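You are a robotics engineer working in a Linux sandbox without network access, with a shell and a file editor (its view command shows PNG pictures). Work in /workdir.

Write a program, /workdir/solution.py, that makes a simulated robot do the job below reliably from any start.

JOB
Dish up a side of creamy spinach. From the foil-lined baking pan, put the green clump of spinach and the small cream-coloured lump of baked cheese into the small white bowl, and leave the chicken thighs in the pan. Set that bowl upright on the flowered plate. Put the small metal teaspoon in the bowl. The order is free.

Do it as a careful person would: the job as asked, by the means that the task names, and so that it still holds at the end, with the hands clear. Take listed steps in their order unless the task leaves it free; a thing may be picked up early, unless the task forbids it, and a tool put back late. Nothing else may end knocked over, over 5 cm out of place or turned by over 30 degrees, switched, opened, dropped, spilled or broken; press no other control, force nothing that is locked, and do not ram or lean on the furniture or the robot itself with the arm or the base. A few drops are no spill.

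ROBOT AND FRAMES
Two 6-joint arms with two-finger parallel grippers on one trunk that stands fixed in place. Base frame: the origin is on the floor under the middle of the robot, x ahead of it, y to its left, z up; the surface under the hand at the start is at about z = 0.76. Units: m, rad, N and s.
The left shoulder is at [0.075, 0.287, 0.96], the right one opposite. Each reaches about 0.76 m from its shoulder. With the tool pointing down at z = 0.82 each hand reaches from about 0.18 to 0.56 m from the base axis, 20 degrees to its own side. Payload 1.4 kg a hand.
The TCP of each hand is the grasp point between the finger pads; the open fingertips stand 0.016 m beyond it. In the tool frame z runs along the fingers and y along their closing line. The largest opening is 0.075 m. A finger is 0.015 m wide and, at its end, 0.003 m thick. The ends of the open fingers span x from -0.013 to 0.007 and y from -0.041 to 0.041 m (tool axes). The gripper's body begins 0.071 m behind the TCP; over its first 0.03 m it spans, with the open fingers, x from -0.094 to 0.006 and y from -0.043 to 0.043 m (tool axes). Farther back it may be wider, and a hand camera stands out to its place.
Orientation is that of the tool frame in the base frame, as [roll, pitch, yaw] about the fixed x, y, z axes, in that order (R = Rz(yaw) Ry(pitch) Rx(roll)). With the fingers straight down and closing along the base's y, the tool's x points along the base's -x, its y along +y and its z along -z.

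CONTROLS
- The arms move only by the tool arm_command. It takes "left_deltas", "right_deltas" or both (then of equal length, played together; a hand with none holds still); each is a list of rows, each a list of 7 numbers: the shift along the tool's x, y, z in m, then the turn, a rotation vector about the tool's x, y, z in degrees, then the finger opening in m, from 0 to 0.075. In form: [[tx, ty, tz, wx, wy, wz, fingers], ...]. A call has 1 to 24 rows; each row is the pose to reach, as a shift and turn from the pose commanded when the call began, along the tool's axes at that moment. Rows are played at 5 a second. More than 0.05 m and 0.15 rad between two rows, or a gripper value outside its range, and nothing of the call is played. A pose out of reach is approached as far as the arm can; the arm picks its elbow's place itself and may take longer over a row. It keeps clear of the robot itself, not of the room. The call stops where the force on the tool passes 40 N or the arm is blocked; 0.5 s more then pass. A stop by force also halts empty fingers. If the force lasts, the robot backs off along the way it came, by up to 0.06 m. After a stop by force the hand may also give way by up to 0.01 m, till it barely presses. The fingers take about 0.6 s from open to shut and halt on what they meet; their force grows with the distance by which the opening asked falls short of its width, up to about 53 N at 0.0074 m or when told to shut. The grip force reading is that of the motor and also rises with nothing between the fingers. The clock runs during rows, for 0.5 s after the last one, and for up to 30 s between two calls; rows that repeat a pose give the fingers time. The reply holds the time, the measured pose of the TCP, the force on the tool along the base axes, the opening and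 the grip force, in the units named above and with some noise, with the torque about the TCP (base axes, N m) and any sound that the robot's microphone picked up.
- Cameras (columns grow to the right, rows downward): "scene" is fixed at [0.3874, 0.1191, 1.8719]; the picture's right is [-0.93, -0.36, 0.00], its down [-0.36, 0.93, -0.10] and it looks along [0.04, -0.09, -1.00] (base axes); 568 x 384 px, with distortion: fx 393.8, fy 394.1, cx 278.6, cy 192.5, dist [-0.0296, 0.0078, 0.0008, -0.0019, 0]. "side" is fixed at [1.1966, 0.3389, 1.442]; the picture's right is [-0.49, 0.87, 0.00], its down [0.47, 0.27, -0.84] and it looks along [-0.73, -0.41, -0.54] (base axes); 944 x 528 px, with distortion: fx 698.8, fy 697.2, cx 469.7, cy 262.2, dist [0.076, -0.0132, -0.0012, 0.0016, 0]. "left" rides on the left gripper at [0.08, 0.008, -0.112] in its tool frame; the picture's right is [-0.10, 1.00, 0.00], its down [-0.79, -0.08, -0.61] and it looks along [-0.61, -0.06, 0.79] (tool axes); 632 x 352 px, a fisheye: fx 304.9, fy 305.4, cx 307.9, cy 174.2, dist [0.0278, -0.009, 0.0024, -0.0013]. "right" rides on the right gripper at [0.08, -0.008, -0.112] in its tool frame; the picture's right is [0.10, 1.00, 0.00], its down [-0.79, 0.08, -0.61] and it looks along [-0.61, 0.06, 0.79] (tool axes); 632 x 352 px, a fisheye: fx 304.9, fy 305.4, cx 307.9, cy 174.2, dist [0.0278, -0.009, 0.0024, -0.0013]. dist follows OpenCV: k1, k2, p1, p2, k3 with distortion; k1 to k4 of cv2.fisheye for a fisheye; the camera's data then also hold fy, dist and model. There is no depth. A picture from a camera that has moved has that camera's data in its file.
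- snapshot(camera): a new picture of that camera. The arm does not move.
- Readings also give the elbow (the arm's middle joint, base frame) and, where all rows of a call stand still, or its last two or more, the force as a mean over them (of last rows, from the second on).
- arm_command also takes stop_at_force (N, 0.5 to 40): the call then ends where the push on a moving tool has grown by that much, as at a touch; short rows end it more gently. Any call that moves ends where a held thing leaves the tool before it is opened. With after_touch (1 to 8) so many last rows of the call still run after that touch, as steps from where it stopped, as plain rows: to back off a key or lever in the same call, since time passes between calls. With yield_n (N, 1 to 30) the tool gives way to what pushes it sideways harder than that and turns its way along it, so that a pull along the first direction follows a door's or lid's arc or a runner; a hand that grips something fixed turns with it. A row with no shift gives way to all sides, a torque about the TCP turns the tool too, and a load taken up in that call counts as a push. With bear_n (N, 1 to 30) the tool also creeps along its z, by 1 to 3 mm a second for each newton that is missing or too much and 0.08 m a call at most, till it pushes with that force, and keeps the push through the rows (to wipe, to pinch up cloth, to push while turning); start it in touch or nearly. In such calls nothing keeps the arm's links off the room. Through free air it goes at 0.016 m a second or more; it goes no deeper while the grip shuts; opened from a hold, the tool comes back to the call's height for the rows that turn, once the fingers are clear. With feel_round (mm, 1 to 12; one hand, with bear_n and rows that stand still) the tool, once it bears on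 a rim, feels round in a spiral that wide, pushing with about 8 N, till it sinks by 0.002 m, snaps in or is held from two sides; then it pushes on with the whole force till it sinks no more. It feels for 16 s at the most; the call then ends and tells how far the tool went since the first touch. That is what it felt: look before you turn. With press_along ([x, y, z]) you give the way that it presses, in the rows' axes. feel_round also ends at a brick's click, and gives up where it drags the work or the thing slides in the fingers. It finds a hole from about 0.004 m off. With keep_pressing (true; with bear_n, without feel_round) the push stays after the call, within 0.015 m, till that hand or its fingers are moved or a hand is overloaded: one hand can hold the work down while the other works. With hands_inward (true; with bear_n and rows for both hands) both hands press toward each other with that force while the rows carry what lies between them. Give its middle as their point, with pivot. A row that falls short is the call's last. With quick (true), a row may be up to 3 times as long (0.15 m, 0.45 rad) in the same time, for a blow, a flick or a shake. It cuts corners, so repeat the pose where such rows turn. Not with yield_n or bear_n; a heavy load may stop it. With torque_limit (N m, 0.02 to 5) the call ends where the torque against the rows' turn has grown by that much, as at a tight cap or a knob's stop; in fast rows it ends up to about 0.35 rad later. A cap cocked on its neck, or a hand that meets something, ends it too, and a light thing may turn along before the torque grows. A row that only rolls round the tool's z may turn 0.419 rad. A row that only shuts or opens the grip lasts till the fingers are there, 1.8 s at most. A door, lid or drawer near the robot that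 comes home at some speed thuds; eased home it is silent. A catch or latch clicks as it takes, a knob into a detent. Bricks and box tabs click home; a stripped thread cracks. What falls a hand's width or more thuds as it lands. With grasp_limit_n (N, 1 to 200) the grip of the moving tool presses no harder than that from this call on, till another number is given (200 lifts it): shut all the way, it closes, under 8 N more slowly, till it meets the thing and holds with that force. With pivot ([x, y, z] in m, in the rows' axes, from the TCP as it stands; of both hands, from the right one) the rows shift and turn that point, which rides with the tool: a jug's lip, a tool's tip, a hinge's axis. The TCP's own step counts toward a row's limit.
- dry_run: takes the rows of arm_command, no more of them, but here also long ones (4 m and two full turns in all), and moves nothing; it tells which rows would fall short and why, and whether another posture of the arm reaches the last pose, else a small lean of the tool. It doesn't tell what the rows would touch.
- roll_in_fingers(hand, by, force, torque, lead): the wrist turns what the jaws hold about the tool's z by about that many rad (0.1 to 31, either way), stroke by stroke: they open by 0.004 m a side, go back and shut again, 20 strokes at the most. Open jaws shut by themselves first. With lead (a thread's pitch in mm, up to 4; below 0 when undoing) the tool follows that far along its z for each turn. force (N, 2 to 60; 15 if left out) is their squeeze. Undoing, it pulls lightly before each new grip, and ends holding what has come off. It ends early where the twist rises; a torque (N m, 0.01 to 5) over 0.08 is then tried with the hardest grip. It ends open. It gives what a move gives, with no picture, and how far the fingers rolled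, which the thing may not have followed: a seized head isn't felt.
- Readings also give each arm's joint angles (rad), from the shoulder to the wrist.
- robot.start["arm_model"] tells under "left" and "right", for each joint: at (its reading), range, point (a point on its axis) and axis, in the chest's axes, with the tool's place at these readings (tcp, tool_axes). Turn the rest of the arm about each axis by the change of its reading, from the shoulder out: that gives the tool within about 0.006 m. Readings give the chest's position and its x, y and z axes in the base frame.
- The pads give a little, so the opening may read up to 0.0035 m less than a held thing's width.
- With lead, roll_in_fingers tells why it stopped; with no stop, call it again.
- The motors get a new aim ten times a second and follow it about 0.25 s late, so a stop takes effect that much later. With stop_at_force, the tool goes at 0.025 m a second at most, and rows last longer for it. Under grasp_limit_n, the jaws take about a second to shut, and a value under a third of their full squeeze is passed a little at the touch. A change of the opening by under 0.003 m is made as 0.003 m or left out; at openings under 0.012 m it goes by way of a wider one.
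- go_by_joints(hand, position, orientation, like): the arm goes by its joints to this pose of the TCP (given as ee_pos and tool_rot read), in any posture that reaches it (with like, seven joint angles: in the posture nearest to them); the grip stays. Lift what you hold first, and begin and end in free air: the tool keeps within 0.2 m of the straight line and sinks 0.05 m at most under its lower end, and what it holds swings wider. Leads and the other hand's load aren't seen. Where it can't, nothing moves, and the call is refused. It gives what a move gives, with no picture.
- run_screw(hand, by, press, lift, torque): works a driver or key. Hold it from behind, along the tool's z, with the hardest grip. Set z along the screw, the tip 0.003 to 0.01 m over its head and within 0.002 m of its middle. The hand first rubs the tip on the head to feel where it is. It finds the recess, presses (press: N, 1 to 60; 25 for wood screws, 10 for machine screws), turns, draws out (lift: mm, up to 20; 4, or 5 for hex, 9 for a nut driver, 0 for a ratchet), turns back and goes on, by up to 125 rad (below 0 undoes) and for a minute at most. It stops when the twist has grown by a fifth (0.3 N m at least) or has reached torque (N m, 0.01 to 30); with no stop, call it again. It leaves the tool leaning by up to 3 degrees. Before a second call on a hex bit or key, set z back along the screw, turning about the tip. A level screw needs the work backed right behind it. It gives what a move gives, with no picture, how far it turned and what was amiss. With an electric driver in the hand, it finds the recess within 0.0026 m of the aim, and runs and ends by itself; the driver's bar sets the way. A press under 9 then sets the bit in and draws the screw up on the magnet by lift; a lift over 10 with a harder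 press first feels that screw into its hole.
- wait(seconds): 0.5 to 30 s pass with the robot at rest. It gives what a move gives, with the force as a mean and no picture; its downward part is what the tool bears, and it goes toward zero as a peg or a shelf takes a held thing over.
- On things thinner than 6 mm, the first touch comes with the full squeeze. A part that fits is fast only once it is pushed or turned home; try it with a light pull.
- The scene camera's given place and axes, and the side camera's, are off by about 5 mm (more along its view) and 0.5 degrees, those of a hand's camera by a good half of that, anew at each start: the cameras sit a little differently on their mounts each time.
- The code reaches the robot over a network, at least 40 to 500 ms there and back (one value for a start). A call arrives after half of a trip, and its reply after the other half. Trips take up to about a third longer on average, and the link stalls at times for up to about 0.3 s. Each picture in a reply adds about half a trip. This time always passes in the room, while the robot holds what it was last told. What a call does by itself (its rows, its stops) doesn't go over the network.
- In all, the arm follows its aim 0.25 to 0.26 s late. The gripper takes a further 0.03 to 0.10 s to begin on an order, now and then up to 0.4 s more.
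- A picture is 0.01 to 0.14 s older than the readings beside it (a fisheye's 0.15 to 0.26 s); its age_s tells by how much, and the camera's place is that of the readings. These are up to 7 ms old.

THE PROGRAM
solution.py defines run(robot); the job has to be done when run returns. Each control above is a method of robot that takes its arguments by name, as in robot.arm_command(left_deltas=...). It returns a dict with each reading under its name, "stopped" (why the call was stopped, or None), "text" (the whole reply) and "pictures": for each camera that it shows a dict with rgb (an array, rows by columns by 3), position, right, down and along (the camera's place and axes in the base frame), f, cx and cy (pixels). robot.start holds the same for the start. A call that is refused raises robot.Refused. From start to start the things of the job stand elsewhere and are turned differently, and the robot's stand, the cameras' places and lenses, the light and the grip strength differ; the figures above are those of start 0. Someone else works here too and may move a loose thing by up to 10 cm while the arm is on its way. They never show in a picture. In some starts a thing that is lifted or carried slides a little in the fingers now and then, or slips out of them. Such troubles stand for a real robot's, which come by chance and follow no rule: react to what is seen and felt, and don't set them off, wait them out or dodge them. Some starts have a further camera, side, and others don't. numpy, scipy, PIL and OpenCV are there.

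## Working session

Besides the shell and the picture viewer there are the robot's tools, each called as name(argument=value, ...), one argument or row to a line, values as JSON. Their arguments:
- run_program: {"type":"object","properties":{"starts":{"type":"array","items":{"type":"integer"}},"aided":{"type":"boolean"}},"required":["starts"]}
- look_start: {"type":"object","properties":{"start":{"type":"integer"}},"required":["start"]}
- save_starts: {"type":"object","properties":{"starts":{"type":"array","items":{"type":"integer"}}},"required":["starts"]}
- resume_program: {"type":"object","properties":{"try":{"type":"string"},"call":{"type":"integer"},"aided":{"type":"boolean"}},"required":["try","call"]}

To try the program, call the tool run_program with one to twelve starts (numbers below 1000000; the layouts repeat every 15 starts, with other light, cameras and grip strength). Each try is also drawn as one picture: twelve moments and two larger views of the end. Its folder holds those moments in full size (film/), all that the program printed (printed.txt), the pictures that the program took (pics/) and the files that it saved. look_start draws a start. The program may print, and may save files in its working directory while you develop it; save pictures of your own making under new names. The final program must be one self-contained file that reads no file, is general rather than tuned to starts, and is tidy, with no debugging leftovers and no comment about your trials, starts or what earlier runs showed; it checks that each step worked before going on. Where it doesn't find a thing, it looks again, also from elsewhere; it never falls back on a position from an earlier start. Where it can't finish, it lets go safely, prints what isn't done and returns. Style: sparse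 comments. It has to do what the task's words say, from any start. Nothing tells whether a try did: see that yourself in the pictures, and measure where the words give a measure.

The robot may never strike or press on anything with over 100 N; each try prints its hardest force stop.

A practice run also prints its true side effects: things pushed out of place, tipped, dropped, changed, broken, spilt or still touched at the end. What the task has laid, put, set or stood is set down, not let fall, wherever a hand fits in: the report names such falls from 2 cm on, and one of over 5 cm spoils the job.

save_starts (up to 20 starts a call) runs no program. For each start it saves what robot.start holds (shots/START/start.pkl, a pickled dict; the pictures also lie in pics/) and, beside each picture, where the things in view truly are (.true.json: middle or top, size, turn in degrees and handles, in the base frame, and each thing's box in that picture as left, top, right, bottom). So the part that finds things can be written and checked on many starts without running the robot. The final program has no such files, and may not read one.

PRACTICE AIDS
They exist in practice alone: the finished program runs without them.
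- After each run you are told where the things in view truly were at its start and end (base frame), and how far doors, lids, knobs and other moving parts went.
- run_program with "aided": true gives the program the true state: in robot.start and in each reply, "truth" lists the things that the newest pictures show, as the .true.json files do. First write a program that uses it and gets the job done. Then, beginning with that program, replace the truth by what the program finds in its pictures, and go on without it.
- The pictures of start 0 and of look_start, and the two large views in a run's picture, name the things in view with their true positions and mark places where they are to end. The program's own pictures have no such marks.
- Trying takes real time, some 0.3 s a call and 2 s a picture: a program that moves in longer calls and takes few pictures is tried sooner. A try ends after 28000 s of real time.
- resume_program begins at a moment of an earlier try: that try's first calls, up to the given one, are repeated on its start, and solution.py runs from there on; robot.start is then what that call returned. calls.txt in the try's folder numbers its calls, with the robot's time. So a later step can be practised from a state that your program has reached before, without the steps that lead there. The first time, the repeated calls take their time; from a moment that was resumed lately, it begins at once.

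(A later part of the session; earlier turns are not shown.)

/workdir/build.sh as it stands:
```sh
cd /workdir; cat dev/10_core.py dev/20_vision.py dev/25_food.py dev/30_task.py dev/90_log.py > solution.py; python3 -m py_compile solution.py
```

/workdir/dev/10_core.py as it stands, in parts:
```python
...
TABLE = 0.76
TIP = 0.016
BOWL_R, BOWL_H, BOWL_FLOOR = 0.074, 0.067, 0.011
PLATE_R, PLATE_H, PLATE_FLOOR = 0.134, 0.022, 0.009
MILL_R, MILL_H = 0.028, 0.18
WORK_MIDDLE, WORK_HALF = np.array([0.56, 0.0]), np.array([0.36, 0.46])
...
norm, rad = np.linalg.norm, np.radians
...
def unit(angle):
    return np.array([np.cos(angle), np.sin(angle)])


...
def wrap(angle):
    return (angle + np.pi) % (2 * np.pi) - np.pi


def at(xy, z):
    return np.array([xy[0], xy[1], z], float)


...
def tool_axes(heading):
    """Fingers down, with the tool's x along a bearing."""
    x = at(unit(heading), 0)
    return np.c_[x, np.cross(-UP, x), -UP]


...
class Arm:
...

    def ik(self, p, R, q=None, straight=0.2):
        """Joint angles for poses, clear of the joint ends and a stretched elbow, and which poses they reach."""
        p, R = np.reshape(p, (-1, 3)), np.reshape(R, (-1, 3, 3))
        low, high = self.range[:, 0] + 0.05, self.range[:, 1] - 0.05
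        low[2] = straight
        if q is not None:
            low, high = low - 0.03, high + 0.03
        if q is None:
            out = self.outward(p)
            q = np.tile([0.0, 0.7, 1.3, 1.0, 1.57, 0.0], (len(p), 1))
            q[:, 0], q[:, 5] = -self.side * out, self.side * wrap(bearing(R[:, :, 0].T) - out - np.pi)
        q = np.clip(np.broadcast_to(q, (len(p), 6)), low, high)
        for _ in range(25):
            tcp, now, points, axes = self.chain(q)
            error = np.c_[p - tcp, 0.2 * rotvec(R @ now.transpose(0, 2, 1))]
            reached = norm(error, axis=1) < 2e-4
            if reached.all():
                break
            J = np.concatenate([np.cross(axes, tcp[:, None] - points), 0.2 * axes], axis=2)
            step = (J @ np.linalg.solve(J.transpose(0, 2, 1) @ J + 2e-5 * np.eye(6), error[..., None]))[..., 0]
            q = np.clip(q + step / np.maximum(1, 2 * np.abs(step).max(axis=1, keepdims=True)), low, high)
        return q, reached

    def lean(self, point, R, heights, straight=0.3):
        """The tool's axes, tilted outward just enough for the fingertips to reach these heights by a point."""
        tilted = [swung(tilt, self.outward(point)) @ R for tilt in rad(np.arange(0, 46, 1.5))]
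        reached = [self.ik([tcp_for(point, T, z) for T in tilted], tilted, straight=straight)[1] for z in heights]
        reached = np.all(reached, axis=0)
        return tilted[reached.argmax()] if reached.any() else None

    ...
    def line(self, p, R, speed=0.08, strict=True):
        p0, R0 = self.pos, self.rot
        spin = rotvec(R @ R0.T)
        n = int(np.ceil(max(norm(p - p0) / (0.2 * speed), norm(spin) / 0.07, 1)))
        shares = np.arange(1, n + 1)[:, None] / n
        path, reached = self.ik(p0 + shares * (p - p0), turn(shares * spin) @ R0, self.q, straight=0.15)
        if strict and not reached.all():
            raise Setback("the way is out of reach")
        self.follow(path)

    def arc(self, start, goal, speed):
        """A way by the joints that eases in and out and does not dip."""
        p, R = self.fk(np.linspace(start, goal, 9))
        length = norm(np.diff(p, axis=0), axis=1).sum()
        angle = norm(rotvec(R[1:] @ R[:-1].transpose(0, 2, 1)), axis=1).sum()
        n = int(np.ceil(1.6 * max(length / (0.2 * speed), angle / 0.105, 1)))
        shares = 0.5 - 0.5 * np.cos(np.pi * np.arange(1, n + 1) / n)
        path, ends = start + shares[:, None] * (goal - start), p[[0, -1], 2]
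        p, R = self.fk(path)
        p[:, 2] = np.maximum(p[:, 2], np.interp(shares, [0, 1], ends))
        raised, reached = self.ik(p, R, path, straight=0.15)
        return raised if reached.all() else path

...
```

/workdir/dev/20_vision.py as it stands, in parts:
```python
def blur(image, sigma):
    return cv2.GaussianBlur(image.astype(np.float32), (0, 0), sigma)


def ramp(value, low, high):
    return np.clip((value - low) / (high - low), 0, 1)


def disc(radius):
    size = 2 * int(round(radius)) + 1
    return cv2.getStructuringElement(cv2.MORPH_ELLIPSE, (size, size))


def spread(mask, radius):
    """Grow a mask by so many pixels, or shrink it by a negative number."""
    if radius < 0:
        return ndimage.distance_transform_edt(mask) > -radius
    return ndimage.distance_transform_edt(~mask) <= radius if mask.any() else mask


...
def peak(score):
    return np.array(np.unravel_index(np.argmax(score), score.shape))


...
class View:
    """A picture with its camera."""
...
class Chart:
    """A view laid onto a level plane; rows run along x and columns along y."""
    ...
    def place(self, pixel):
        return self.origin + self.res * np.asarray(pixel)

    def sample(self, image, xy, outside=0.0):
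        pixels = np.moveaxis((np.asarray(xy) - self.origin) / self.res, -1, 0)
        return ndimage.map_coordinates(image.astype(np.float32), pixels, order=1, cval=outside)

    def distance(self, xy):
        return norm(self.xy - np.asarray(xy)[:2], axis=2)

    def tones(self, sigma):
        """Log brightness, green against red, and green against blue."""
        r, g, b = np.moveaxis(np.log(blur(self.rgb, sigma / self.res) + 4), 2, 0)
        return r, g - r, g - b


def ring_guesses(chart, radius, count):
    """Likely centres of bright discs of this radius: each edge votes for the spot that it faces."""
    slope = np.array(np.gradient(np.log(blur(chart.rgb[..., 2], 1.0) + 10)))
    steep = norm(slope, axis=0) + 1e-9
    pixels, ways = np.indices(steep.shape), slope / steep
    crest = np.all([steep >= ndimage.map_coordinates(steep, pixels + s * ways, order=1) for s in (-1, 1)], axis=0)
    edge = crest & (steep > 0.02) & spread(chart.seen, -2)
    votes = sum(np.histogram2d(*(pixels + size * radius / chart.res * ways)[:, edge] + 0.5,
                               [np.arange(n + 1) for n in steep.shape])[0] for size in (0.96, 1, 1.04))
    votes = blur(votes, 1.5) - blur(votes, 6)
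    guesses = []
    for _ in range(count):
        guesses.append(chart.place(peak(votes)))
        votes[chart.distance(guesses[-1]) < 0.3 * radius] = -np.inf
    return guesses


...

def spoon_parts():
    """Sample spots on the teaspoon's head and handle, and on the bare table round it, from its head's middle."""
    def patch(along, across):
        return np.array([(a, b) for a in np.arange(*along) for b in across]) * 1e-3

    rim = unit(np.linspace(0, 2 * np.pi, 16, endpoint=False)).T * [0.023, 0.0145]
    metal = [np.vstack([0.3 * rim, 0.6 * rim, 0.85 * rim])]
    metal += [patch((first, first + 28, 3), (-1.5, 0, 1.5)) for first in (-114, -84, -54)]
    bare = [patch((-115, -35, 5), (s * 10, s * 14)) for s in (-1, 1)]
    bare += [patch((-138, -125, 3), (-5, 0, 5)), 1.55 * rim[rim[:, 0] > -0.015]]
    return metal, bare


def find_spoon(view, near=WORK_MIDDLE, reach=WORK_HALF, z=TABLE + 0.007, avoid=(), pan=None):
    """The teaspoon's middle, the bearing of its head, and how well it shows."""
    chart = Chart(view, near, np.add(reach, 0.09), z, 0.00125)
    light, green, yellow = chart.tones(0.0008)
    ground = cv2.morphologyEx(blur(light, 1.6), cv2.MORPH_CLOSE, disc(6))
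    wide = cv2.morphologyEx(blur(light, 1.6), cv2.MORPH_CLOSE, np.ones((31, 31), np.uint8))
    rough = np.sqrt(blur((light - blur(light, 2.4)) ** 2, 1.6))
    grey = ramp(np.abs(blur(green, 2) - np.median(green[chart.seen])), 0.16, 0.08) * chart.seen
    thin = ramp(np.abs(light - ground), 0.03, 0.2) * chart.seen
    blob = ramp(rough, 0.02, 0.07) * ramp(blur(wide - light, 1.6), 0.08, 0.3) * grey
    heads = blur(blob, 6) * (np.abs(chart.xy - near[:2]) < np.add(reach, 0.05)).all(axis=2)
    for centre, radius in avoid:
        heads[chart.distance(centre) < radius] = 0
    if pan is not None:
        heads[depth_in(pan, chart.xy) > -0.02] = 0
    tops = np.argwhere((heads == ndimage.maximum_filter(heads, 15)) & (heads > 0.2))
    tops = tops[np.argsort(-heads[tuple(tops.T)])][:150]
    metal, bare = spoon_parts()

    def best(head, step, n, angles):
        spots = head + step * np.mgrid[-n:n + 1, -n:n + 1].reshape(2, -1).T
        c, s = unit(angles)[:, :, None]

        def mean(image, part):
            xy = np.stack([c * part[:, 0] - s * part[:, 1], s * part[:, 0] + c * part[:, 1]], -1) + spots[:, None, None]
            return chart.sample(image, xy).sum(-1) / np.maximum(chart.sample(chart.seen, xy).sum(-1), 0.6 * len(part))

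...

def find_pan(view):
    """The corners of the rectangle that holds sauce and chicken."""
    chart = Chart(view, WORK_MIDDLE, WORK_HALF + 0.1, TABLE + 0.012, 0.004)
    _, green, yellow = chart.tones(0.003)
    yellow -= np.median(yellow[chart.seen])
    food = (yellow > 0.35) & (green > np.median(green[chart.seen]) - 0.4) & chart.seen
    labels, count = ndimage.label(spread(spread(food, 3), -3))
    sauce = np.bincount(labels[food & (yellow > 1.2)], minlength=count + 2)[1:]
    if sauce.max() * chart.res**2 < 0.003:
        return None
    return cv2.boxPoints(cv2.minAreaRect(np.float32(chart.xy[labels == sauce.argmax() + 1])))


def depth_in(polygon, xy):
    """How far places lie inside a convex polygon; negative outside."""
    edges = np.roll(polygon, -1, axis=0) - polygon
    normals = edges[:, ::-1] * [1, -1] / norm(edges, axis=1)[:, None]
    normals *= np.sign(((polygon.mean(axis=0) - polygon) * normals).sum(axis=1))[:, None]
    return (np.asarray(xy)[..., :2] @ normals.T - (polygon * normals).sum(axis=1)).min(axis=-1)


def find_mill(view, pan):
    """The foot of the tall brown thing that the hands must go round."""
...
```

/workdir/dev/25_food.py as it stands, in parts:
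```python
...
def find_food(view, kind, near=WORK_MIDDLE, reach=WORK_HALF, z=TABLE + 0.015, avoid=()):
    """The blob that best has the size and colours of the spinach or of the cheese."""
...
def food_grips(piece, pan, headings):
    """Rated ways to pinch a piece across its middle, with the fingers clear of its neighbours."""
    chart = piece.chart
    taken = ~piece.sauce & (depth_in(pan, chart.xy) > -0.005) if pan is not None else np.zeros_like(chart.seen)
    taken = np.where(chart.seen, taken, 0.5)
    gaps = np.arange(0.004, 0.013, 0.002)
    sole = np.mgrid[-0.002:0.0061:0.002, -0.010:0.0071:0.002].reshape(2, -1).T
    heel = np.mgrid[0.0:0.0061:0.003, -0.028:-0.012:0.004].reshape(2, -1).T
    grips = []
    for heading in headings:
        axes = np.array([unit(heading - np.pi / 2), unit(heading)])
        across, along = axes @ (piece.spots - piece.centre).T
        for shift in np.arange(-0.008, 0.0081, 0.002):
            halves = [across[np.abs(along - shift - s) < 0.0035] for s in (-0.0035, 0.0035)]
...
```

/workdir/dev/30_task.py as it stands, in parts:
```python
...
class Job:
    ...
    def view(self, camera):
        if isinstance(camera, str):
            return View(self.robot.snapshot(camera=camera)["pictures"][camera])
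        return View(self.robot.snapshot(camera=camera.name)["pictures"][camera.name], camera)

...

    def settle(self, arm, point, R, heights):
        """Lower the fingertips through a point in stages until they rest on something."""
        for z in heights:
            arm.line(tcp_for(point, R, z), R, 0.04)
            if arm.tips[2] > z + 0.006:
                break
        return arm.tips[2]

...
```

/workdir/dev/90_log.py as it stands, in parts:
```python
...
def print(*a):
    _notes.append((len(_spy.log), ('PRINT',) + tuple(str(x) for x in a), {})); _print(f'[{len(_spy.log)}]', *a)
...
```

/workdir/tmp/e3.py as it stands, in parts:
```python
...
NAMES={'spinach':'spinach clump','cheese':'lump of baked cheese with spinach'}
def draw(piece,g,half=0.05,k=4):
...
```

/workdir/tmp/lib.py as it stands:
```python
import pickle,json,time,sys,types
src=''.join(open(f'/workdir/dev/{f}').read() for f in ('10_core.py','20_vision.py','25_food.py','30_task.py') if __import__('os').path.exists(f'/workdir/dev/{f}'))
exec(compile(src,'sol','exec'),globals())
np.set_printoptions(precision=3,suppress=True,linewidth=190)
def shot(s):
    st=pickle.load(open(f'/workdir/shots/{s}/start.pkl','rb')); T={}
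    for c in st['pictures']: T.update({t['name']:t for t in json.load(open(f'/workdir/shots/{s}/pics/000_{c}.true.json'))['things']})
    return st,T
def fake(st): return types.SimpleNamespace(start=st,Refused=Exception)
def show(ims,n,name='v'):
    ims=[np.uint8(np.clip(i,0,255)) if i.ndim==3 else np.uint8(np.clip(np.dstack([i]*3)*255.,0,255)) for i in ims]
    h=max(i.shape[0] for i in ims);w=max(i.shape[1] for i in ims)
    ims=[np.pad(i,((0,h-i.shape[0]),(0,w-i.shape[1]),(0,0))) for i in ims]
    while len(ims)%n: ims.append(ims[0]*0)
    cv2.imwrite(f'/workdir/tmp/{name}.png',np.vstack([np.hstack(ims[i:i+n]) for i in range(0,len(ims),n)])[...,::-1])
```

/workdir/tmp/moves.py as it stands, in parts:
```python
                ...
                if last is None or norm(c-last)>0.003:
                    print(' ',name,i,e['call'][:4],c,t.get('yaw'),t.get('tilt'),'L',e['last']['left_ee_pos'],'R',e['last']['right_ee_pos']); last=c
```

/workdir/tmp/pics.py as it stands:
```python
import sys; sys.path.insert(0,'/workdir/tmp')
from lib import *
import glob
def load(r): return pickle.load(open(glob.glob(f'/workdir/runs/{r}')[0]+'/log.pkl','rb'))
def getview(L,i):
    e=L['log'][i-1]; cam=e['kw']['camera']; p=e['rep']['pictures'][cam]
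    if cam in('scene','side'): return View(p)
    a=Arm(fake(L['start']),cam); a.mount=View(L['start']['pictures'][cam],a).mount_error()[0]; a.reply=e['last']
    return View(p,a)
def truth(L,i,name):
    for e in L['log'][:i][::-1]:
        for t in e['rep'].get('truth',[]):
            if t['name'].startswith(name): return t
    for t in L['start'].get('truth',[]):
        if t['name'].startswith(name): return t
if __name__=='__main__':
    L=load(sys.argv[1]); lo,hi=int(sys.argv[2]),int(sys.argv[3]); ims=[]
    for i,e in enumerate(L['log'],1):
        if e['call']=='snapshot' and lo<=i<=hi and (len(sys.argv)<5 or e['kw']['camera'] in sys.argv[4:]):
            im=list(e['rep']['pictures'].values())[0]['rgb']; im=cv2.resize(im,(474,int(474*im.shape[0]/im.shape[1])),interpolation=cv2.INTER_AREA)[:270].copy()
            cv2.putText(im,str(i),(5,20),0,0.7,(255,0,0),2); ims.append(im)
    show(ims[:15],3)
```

```bash
cd /workdir; cat > tmp/ed.py <<'E'
class Ed:
    def __init__(s,f): s.f='/workdir/dev/'+f; s.s=open(s.f).read()
    def __enter__(s): return s
    def __call__(s,a,b,n=1):
        assert s.s.count(a)==n,(s.s.count(a),a)
        s.s=s.s.replace(a,b)
    def span(s,a,b,new):
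        i=s.s.index(a); j=s.s.index(b,i+1) if b else len(s.s); s.s=s.s[:i]+new+s.s[j:]
    def __exit__(s,t,*a):
        if t is None: open(s.f,'w').write(s.s)
E
python3 - <<'E'
import sys; sys.path.insert(0,'/workdir/tmp')
from ed import Ed
with Ed('20_vision.py') as r:
    r.span('def ring_guesses','def spoon_parts','''def rim_slopes(chart):
    """Gradients of brightness and of blueness; white china stands out from the table in one or the other."""
    red, _, blue = np.moveaxis(np.log(blur(chart.rgb, 1.0) + 10), 2, 0)
    return np.array([np.gradient(blue), np.gradient(3 * blur(blue - red, 0.7))]) * spread(chart.seen, -2)


def ring_guesses(chart, radius, count):
    """Likely centres of white discs of this radius: each edge votes for the spot that it faces."""
    slope = rim_slopes(chart).sum(axis=0)
    steep = norm(slope, axis=0) + 1e-9
    pixels, ways = np.indices(steep.shape), slope / steep
    crest = np.all([steep >= ndimage.map_coordinates(steep, pixels + s * ways, order=1) for s in (-1, 1)], axis=0)
    votes = sum(np.histogram2d(*(pixels + size * radius / chart.res * ways)[:, crest & (steep > 0.03)] + 0.5,
                               [np.arange(n + 1) for n in steep.shape])[0] for size in (0.96, 1, 1.04))
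    votes = blur(votes, 1.5) - blur(votes, 6)
    guesses = []
    for _ in range(count):
        guesses.append(chart.place(peak(votes)))
        votes[chart.distance(guesses[-1]) < 0.3 * radius] = -np.inf
    return guesses


def fit_ring(view, centre, radius, z, edge=0.03):
    """The middle of a rim of known radius and the share of it that shows; a hand's camera also tells its height."""
    chart = Chart(view, centre, radius + 0.03, z, 0.001)
    slopes, seen = rim_slopes(chart), spread(chart.seen, -2)
    ways = unit(np.linspace(0, 2 * np.pi, 90, endpoint=False)).T
    best, sizes = np.r_[centre[:2], radius], [1, 1, 0.3 if view.arm is None else 1]
    for step, n in ((0.002, 4), (0.0008, 2), (0.0003, 2)):
        circles = best + step * np.mgrid[-n:n + 1, -n:n + 1, -n:n + 1].reshape(3, -1).T * sizes
        spots = circles[:, None, :2] + circles[:, None, 2:] * ways
        fall = 0
        for slope in slopes:
            x, y = (chart.sample(image, spots) for image in slope)
            fall = fall + np.maximum(-x * ways[:, 0] - y * ways[:, 1] - 2 * np.abs(x * ways[:, 1] - y * ways[:, 0]), 0)
        count = np.maximum(chart.sample(seen, spots).sum(axis=1), 0.6 * len(ways))
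        pick = np.argmax((fall / (fall + 0.05)).sum(axis=1) / count)
        best, share = circles[pick], (fall[pick] > edge).sum() / count[pick]
    if view.arm is None:
        return at(best, z), share
    return view.pos + (at(best, z) - view.pos) * radius / best[2], share


def find_bowl(view, near=WORK_MIDDLE, reach=WORK_HALF, z=TABLE + BOWL_H, edge=0.03):
    chart = Chart(view, near, np.add(reach, BOWL_R + 0.01), z, 0.002)
    light, _, yellow = chart.tones(0.002)
    best, top = None, 0.62
    for guess in ring_guesses(chart, BOWL_R, 3):
        centre, share = fit_ring(view, guess, BOWL_R, z, edge)
        wall = chart.seen & (np.abs(chart.distance(guess) - 0.8 * BOWL_R) < 0.008)
        if share > top and (np.abs(guess - near[:2]) <= reach).all():
            if np.median(light[wall]) > np.percentile(light[chart.seen], 75) - 0.9 and np.median(yellow[wall]) < 0.3:
                best, top = centre, share
    return best


def find_plate(view, near=WORK_MIDDLE, reach=WORK_HALF):
    """The plate whose border carries a dark pattern."""
    chart = Chart(view, near, np.add(reach, PLATE_R + 0.01), TABLE + PLATE_H, 0.0025)
    marks = cv2.morphologyEx(chart.tones(0.001)[0], cv2.MORPH_BLACKHAT, disc(4)) > 0.1
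    best, top = None, 0.45
    for guess in ring_guesses(chart, PLATE_R, 4):
        centre, share = fit_ring(view, guess, PLATE_R, chart.z, 0.025)
        border = chart.seen & (np.abs(chart.distance(guess) - 0.8 * PLATE_R) < 0.014)
        if share > top and marks[border].mean() > 0.12:
            best, top = centre[:2], share
    return best


''')
    r('''    light, green, yellow = chart.tones(0.0008)
''','''    light, green, yellow = chart.tones(0.0008)
    free = np.ones_like(chart.seen) if pan is None else depth_in(pan, chart.xy) < -0.02
    for centre, radius in avoid:
        free &= chart.distance(centre) > radius
''')
    r('''    for centre, radius in avoid:
        heads[chart.distance(centre) < radius] = 0
    if pan is not None:
        heads[depth_in(pan, chart.xy) > -0.02] = 0
''','')
    r("0.16, 0.08) * chart.seen","0.16, 0.08) * chart.seen * free")
    r("0.03, 0.2) * chart.seen","0.03, 0.2) * chart.seen * free")
with Ed('10_core.py') as r:
    r("0.074, 0.067, 0.011","0.0755, 0.068, 0.011")
    r("def ik(self, p, R, q=None, straight=0.2):","def ik(self, p, R, q=None):")
    r("""        low[2] = straight
        if q is not None:
            low, high = low - 0.03, high + 0.03
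        if q is None:
""","""        # Near a stretched elbow the force reading runs wild and stops the arm.
        low[2] = 0.7
        if q is not None:
            low, high = low - [0.03, 0.03, 0.13, 0.03, 0.03, 0.03], high + 0.03
        else:
""")
    r("heights, straight=0.3):","heights):"); r("tilted, straight=straight)","tilted)")
    r(", self.q, straight=0.15)",", self.q)"); r("path, straight=0.15)","path)")
with Ed('30_task.py') as r:
    import re
    r.s=re.sub(r", straight=0\.\d+","",r.s)
E
cat > tmp/e6.py <<'E'
import sys; sys.path.insert(0,'/workdir/tmp')
from pics import *
cases=[]
for s in range(0,20):
    st,T=shot(s); cases+=[(f's{s}',View(st['pictures']['scene']),np.array(T['small bowl']['centre'][:2]))]
    p=find_plate(cases[-1][1]); 
    if p is None or norm(p-T['flowered plate']['centre'][:2])>0.02: print('plate',s,p)
for r in ('005*','007_start0','007_start11'):
    L=load(r)
    for i,e in enumerate(L['log'],1):
        if e['call']=='snapshot' and i<119:
            v=getview(L,i); tb=np.array(truth(L,i,'small bowl')['centre'])
            if v.arm and norm(v.tcp[:2]-tb[:2])<0.12 and abs(tb[2]-0.794)<0.003: cases.append((f'{r[2]}{r[-1]}:{i}',v,tb[:2]))
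out=[]
for name,v,tb in cases:
        chart=Chart(v,*((WORK_MIDDLE,WORK_HALF+0.08) if v.arm is None else (tb,0.2)),0.83,0.002)
        T,F=(0,0),0
        for g in ring_guesses(chart,BOWL_R,3):
            c,sh=fit_ring(v,g,BOWL_R,0.83)
            if norm(c[:2]-tb)<0.025: T=max(T,(sh,c[2]))
            elif v.arm is None or np.abs(g-tb).max()<0.12: F=max(F,sh)
        out.append(f'{name} {T[0]:.2f}/{F:.2f} {T[1]:.3f}')
print(' | '.join(out))
a=Arm(fake(st),'left')
for r in (0.48,0.5,0.52,0.54,0.56,0.6,0.64):
    p=at(a.base+[r,0],0.775); print(r,[(lambda R: None if R is None else round(np.degrees(np.arccos(-R[2,2]))))(a.lean(p,tool_axes(rad(95)),hs)) for hs in ((0.755,),(0.755,0.81),(0.755,0.86),(0.87,))])
a=Arm(fake(st),'right')
for r in (0.55,0.58,0.6,0.62,0.64,0.66):
    p=at(a.base+[r,0],0.815); print(r,[(lambda R: None if R is None else round(np.degrees(np.arccos(-R[2,2]))))(a.lean(p,tool_axes(rad(hd)),(0.8,0.83))) for hd in (90,65)])
L=load('007_start0'); v=getview(L,69); print(find_spoon(v), find_spoon(v,avoid=[(find_bowl(v),BOWL_R)]))
ch=Chart(v,[0.41,-0.17],0.12,0.767,0.0005); show([ch.rgb[::-1,::-1]],1)
E
python3 tmp/e6.py
```

```text
s0 0.66/0.31 0.830 | s1 0.99/0.28 0.830 | s2 0.80/0.38 0.830 | s3 1.00/0.38 0.830 | s4 1.00/0.23 0.830 | s5 1.00/0.36 0.830 | s6 1.00/0.36 0.830 | s7 1.00/0.28 0.830 | s8 1.00/0.38 0.830 | s9 0.90/0.28 0.830 | s10 1.00/0.31 0.830 | s11 1.00/0.41 0.830 | s12 1.00/0.32 0.830 | s13 1.00/0.43 0.830 | s14 1.00/0.37 0.830 | s15 1.00/0.42 0.830 | s16 0.66/0.32 0.830 | s17 0.77/0.39 0.830 | s18 0.91/0.21 0.830 | s19 0.97/0.37 0.830 | 5*:22 1.01/0.00 0.831 | 5*:24 1.01/0.00 0.832 | 5*:26 1.00/0.00 0.832 | 5*:28 1.01/0.00 0.831 | 5*:48 1.01/0.00 0.830 | 5*:50 1.00/0.00 0.832 | 5*:52 1.00/0.27 0.832 | 5*:54 0.99/0.00 0.831 | 5*:73 0.94/0.00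 0.828 | 5*:75 0.70/0.29 0.828 | 5*:78 0.72/0.30 0.828 | 5*:80 0.78/0.00 0.827 | 5*:85 1.03/0.00 0.828 | 5*:87 1.02/0.20 0.826 | 5*:89 0.85/0.00 0.826 | 5*:91 0.65/0.00 0.837 | 70:25 0.97/0.00 0.830 | 70:29 1.02/0.19 0.832 | 70:34 1.03/0.00 0.831 | 70:56 1.01/0.07 0.830 | 70:60 0.97/0.00 0.832 | 70:65 0.98/0.00 0.831 | 70:73 1.00/0.00 0.827 | 70:79 0.98/0.29 0.828 | 70:90 0.93/0.32 0.828 | 70:96 0.95/0.23 0.828 | 70:98 0.99/0.30 0.827 | 70:100 1.00/0.00 0.827 | 71:25 1.03/0.00 0.833 | 71:29 1.00/0.17 0.833 | 71:34 0.94/0.00 0.832 | 71:59 0.99/0.00 0.833 | 71:63 1.00/0.16 0.834 | 71:68 0.94/0.12 0.833 | 71:85 1.00/0.19 0.823 | 71:100 0.65/0.00 0.818 | 71:104 0.67/0.00 0.819 | 71:108 0.68/0.00 0.828 | 71:112 0.68/0.00 0.828 | 71:116 0.68/0.00 0.819
0.48 [0, 0, 0, 0]
0.5 [0, 0, 2, 3]
0.52 [2, 3, 6, 6]
0.54 [8, 8, 9, 9]
0.56 [12, 12, 12, 12]
0.6 [21, 21, 21, 18]
0.64 [33, 33, 33, 24]
0.55 [10, 6]
0.58 [16, 12]
0.6 [21, 16]
0.62 [27, 23]
0.64 [32, 27]
0.66 [38, 33]
(array([ 0.364, -0.138]), np.float64(5.550147021341967), 0.6852715611457825) (array([ 0.364, -0.138]), np.float64(5.550147021341967), 0.6852715611457825)
```

View /workdir/tmp/v.png

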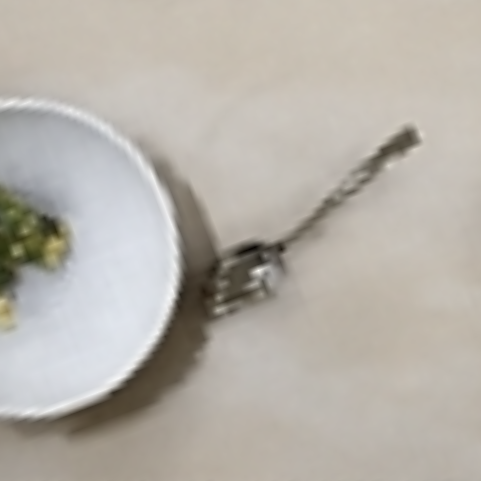

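```bash
cd /workdir; python3 - <<'E'
import sys; sys.path.insert(0,'/workdir/tmp')
from ed import Ed
with Ed('20_vision.py') as r:
    r.span('def find_spoon','def find_pan','''def find_spoon(view, near=WORK_MIDDLE, reach=WORK_HALF, avoid=(), pan=None):
    """The teaspoon's middle, the bearing of its head, and how well it shows."""
    chart = Chart(view, near, np.add(reach, 0.09), TABLE + 0.007, 0.00125)
    light, green, _ = chart.tones(0.0008)
    free = np.ones_like(chart.seen) if pan is None else depth_in(pan, chart.xy) < -0.02
    for centre, radius in avoid:
        free &= chart.distance(centre) > radius
    if not (chart.seen & free).any():
        return None
    ground = cv2.morphologyEx(blur(light, 1.6), cv2.MORPH_CLOSE, disc(6))
    wide = cv2.morphologyEx(blur(light, 1.6), cv2.MORPH_CLOSE, np.ones((31, 31), np.uint8))
    rough = np.sqrt(blur((light - blur(light, 2.4)) ** 2, 1.6))
    grey = ramp(np.abs(blur(green, 2) - np.median(green[chart.seen])), 0.16, 0.08)
    thin = ramp(np.abs(light - ground), 0.03, 0.2) * chart.seen * free
    busy = np.maximum(thin, 0.6 * chart.seen * ~free)
    blob = ramp(rough, 0.02, 0.07) * ramp(blur(wide - light, 1.6), 0.08, 0.3) * grey * chart.seen * free
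    heads = blur(blob, 6) * (np.abs(chart.xy - near[:2]) < np.add(reach, 0.05)).all(axis=2)
    tops = np.argwhere((heads == ndimage.maximum_filter(heads, 11)) & (heads > 0.2))
    tops = tops[np.argsort(-heads[tuple(tops.T)])][:60]
    metal, bare = spoon_parts()

    def best(head, step, n, angles):
        spots = head + step * np.mgrid[-n:n + 1, -n:n + 1].reshape(2, -1).T
        c, s = unit(angles)[:, :, None]

        def mean(image, part):
            xy = np.stack([c * part[:, 0] - s * part[:, 1], s * part[:, 0] + c * part[:, 1]], -1) + spots[:, None, None]
            i, j = np.moveaxis(np.clip(np.int32((xy - chart.origin) / chart.res + 0.5), 0, np.array(image.shape) - 1), -1, 0)
            return image[i, j].sum(-1) / np.maximum(chart.seen[i, j].sum(-1), 0.6 * len(part))

        on = [mean(blob, metal[0])] + [mean(thin, part) for part in metal[1:]]
        off = [mean(busy, part) for part in bare]
        score = 0.4 * np.min(on, axis=0) + 0.3 * on[0] + 0.3 * np.mean(on[1:], axis=0)
        score -= 0.7 * np.mean(off, axis=0) + 0.4 * np.max(off[:3], axis=0)
        i, j = peak(score)
        return float(score[i, j]), spots[i], angles[j]

    guesses = [best(chart.place(top), 0.005, 1, rad(first + np.arange(0, 120, 2.0))) for top in tops for first in (0, 120, 240)]
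    fits = [best(head, 0.0015, 5, angle + rad(np.arange(-8, 9, 1.0)))
            for _, head, angle in sorted(guesses, key=lambda fit: -fit[0])[:8]]
    score, head, angle = max(fits, key=lambda fit: fit[0], default=(0, None, None))
    return (head - 0.047 * unit(angle), angle, score) if score > 0.5 else None


''')
E
cat > tmp/e7.py <<'E'
import sys; sys.path.insert(0,'/workdir/tmp')
from pics import *
import lib
exec(lib.src.replace("if score > 0.5 else None","if score > 0.0 else None"),globals())
def ev(name,v,t,mill=None):
    t0=time.time()
    if v.arm is None:
        pan=find_pan(v); b=find_bowl(v); m=find_mill(v,pan)
        av=[(c,r) for c,r in((b,BOWL_R),(m,MILL_R)) if c is not None]
        f=find_spoon(v,avoid=av,pan=pan); g=find_spoon(v,avoid=av+[(np.array(t['centre']),0.08)],pan=pan)
    else: f=find_spoon(v,np.array(t['centre'][:2]),0.05); g=None
    y=rad(t['yaw']); d=None if f is None else f[0]-t['centre'][:2]
    print(name,None if f is None else (np.round(np.array([d@unit(y),d@unit(y+1.57)])*1e3).tolist(),round(np.degrees(wrap(f[1]-y))),round(f[2],2)),'false',g and (np.round(g[0],2).tolist(),round(g[2],2)),round(time.time()-t0,1))
if len(sys.argv)<2:
  for s in range(20):
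    st,T=shot(s); ev(s,View(st['pictures']['scene']),T['teaspoon'])
for r in [x.split('/')[-1] for a in (sys.argv[1:] or ('006','007')) for x in sorted(glob.glob('/workdir/runs/'+a+'*'))]:
    L=load(r); ns=0
    for i,e in enumerate(L['log'],1):
        if e['call']=='snapshot':
            t=truth(L,i,'teaspoon')
            if t['centre'][2]>0.77: continue
            v=getview(L,i)
            if v.arm is None and e['last']['right_ee_pos'][1]<-0.45 and e['last']['left_ee_pos'][1]>0.45 and ns<3: ev(f'{r}:{i}s',v,t); ns+=1
            elif v.arm and norm(v.tcp[:2]-t['centre'][:2])<0.08: ev(f'{r}:{i}h',v,t)
E
python3 tmp/e7.py
```

```text
0 ([-7.0, -8.0], 1, 0.82) false ([0.22, -0.02], 0.59) 2.6
1 ([581.0, -42.0], -80, 0.66) false ([0.96, -0.39], 0.66) 2.1
2 ([89.0, -231.0], 114, 0.52) false ([0.46, -0.47], 0.52) 2.1
3 ([-4.0, -4.0], 0, 0.89) false ([0.29, -0.04], 0.55) 2.1
4 ([4.0, 10.0], 1, 0.63) false ([0.74, -0.26], 0.54) 2.1
5 ([-3.0, -6.0], 2, 0.86) false ([0.22, 0.15], 0.51) 2.1
6 ([7.0, 4.0], -2, 0.83) false ([0.28, 0.22], 0.65) 2.1
7 ([-10.0, 0.0], -1, 0.85) false ([0.24, 0.06], 0.69) 2.1
8 ([-2.0, 1.0], 1, 0.81) false ([0.51, -0.37], 0.51) 2.4
9 ([-2.0, -11.0], -3, 0.9) false ([0.24, -0.27], 0.6) 2.8
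10 ([-12.0, 4.0], 0, 0.89) false ([0.25, 0.05], 0.64) 3.3
11 ([-16.0, -8.0], -4, 0.75) false ([0.57, -0.49], 0.42) 3.0
12 ([-5.0, 2.0], 3, 0.73) false ([0.25, 0.16], 0.47) 2.3
13 ([-5.0, -5.0], -2, 0.92) false ([0.26, -0.08], 0.64) 2.3
14 ([3.0, -2.0], -1, 0.87) false ([0.22, 0.3], 0.54) 2.3
15 ([11.0, 4.0], 4, 0.67) false ([0.47, -0.44], 0.57) 2.7
16 ([-233.0, -117.0], 12, 0.62) false ([0.14, -0.34], 0.62) 2.5
17 ([526.0, -210.0], -99, 0.71) false ([0.89, -0.37], 0.71) 2.3
18 ([-0.0, 13.0], 0, 0.87) false ([0.69, 0.56], 0.46) 3.4
19 ([201.0, 190.0], 11, 0.72) false ([0.28, 0.05], 0.72) 2.5
006_start0:5s ([-6.0, -7.0], 1, 0.89) false ([0.97, -0.33], 0.52) 3.5
006_start0:6s ([-6.0, -7.0], 1, 0.89) false ([0.97, -0.33], 0.52) 3.1
006_start0:91s ([-6.0, -7.0], 1, 0.9) false ([0.97, -0.34], 0.52) 3.3
006_start0:95h ([-10.0, 1.0], 1, 0.93) false None 0.2
006_start0:97h ([19.0, -7.0], 176, 0.4) false None 0.2
007_start0:5s ([-6.0, -7.0], 1, 0.89) false ([0.97, -0.33], 0.52) 3.4
007_start0:6s ([-6.0, -7.0], 1, 0.89) false ([0.97, -0.33], 0.52) 3.1
007_start0:38s ([-7.0, -7.0], 1, 0.89) false ([0.97, -0.33], 0.52) 2.2
007_start0:73h ([-7.0, 3.0], -7, 0.34) false None 0.1
007_start0:84h ([7.0, 3.0], 1, 0.91) false None 0.1
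007_start0:86h ([-26.0, -110.0], -29, 0.67) false None 0.1
007_start11:5s ([-14.0, -8.0], -4, 0.79) false ([0.57, -0.48], 0.46) 2.0
007_start11:6s ([-15.0, -8.0], -4, 0.79) false ([0.57, -0.48], 0.44) 1.7
007_start11:38s ([-14.0, -8.0], -4, 0.79) false ([0.57, -0.49], 0.42) 2.7
007_start11:74h ([-24.0, -3.0], 1, 0.82) false None 0.1
007_start11:76h ([-13.0, -5.0], 1, 0.71) false None 0.1
007_start11:90h ([-21.0, -6.0], 4, 0.96) false None 0.1
007_start11:92h ([-10.0, -6.0], 4, 0.75) false None 0.1
007_start7:5s ([-6.0, 0.0], -1, 0.84) false ([0.32, -0.42], 0.53) 2.2
007_start7:6s ([-7.0, -0.0], -1, 0.83) false ([0.32, -0.42], 0.53) 1.9
```

```bash
cd /workdir; sed -i 's/gaps = np.arange(0.004, 0.013, 0.002)/gaps = np.arange(0.0025, 0.013, 0.002)/' dev/25_food.py; cat > tmp/e8.py <<'E'
import sys; sys.path.insert(0,'/workdir/tmp')
from pics import *
from e3 import draw,NAMES
ims=[]
for r in [x.split('/')[-1] for a in sys.argv[2:] for x in sorted(glob.glob('/workdir/runs/'+a+'*'))]:
    L=load(r); pan=find_pan(View(L['start']['pictures']['scene']))
    for i,e in enumerate(L['log'],1):
        if e['call']=='snapshot' and e['kw']['camera']=='left' and e['last']['left_grip_width']>0.028:
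            kind=sys.argv[1]; t=truth(L,i,NAMES[kind]); c=np.array(t['centre'][:2])
            if norm(np.array(e['last']['left_ee_pos'][:2])-c)>0.1 or c[1]<0.08: continue
            if kind=='spinach' and truth(L,i,NAMES['cheese'])['centre'][1]>0.08: continue
            v=getview(L,i); p=find_food(v,kind,c,0.04,0.775)
            if p is None:
                print(r,i,None); im=Chart(v,c,0.045,0.775,0.0004).rgb[::-1,::-1].copy()
            else:
                g=food_grips(p,pan,rad(np.arange(60,190,5.)))[0]
                im=draw(p,g,0.045,2.5)
            cv2.putText(im,f"{r[9:]}:{i} {v.tcp[2]:.2f}"+('' if p is None else f" {len(p.spots)} {np.degrees(g.heading)-90:.0f}"),(3,15),0,0.5,(255,255,255),1); ims.append(im)
show(ims[:36],6)
E
python3 tmp/e8.py cheese 007; cp tmp/v.png tmp/v2.png; python3 tmp/e8.py spinach 006 007; python3 -c "
import cv2,numpy as np
cv2.imwrite('/workdir/tmp/v.png',np.vstack([cv2.imread('/workdir/tmp/v2.png'),cv2.imread('/workdir/tmp/v.png')]))"
```

```text
(no output)
```

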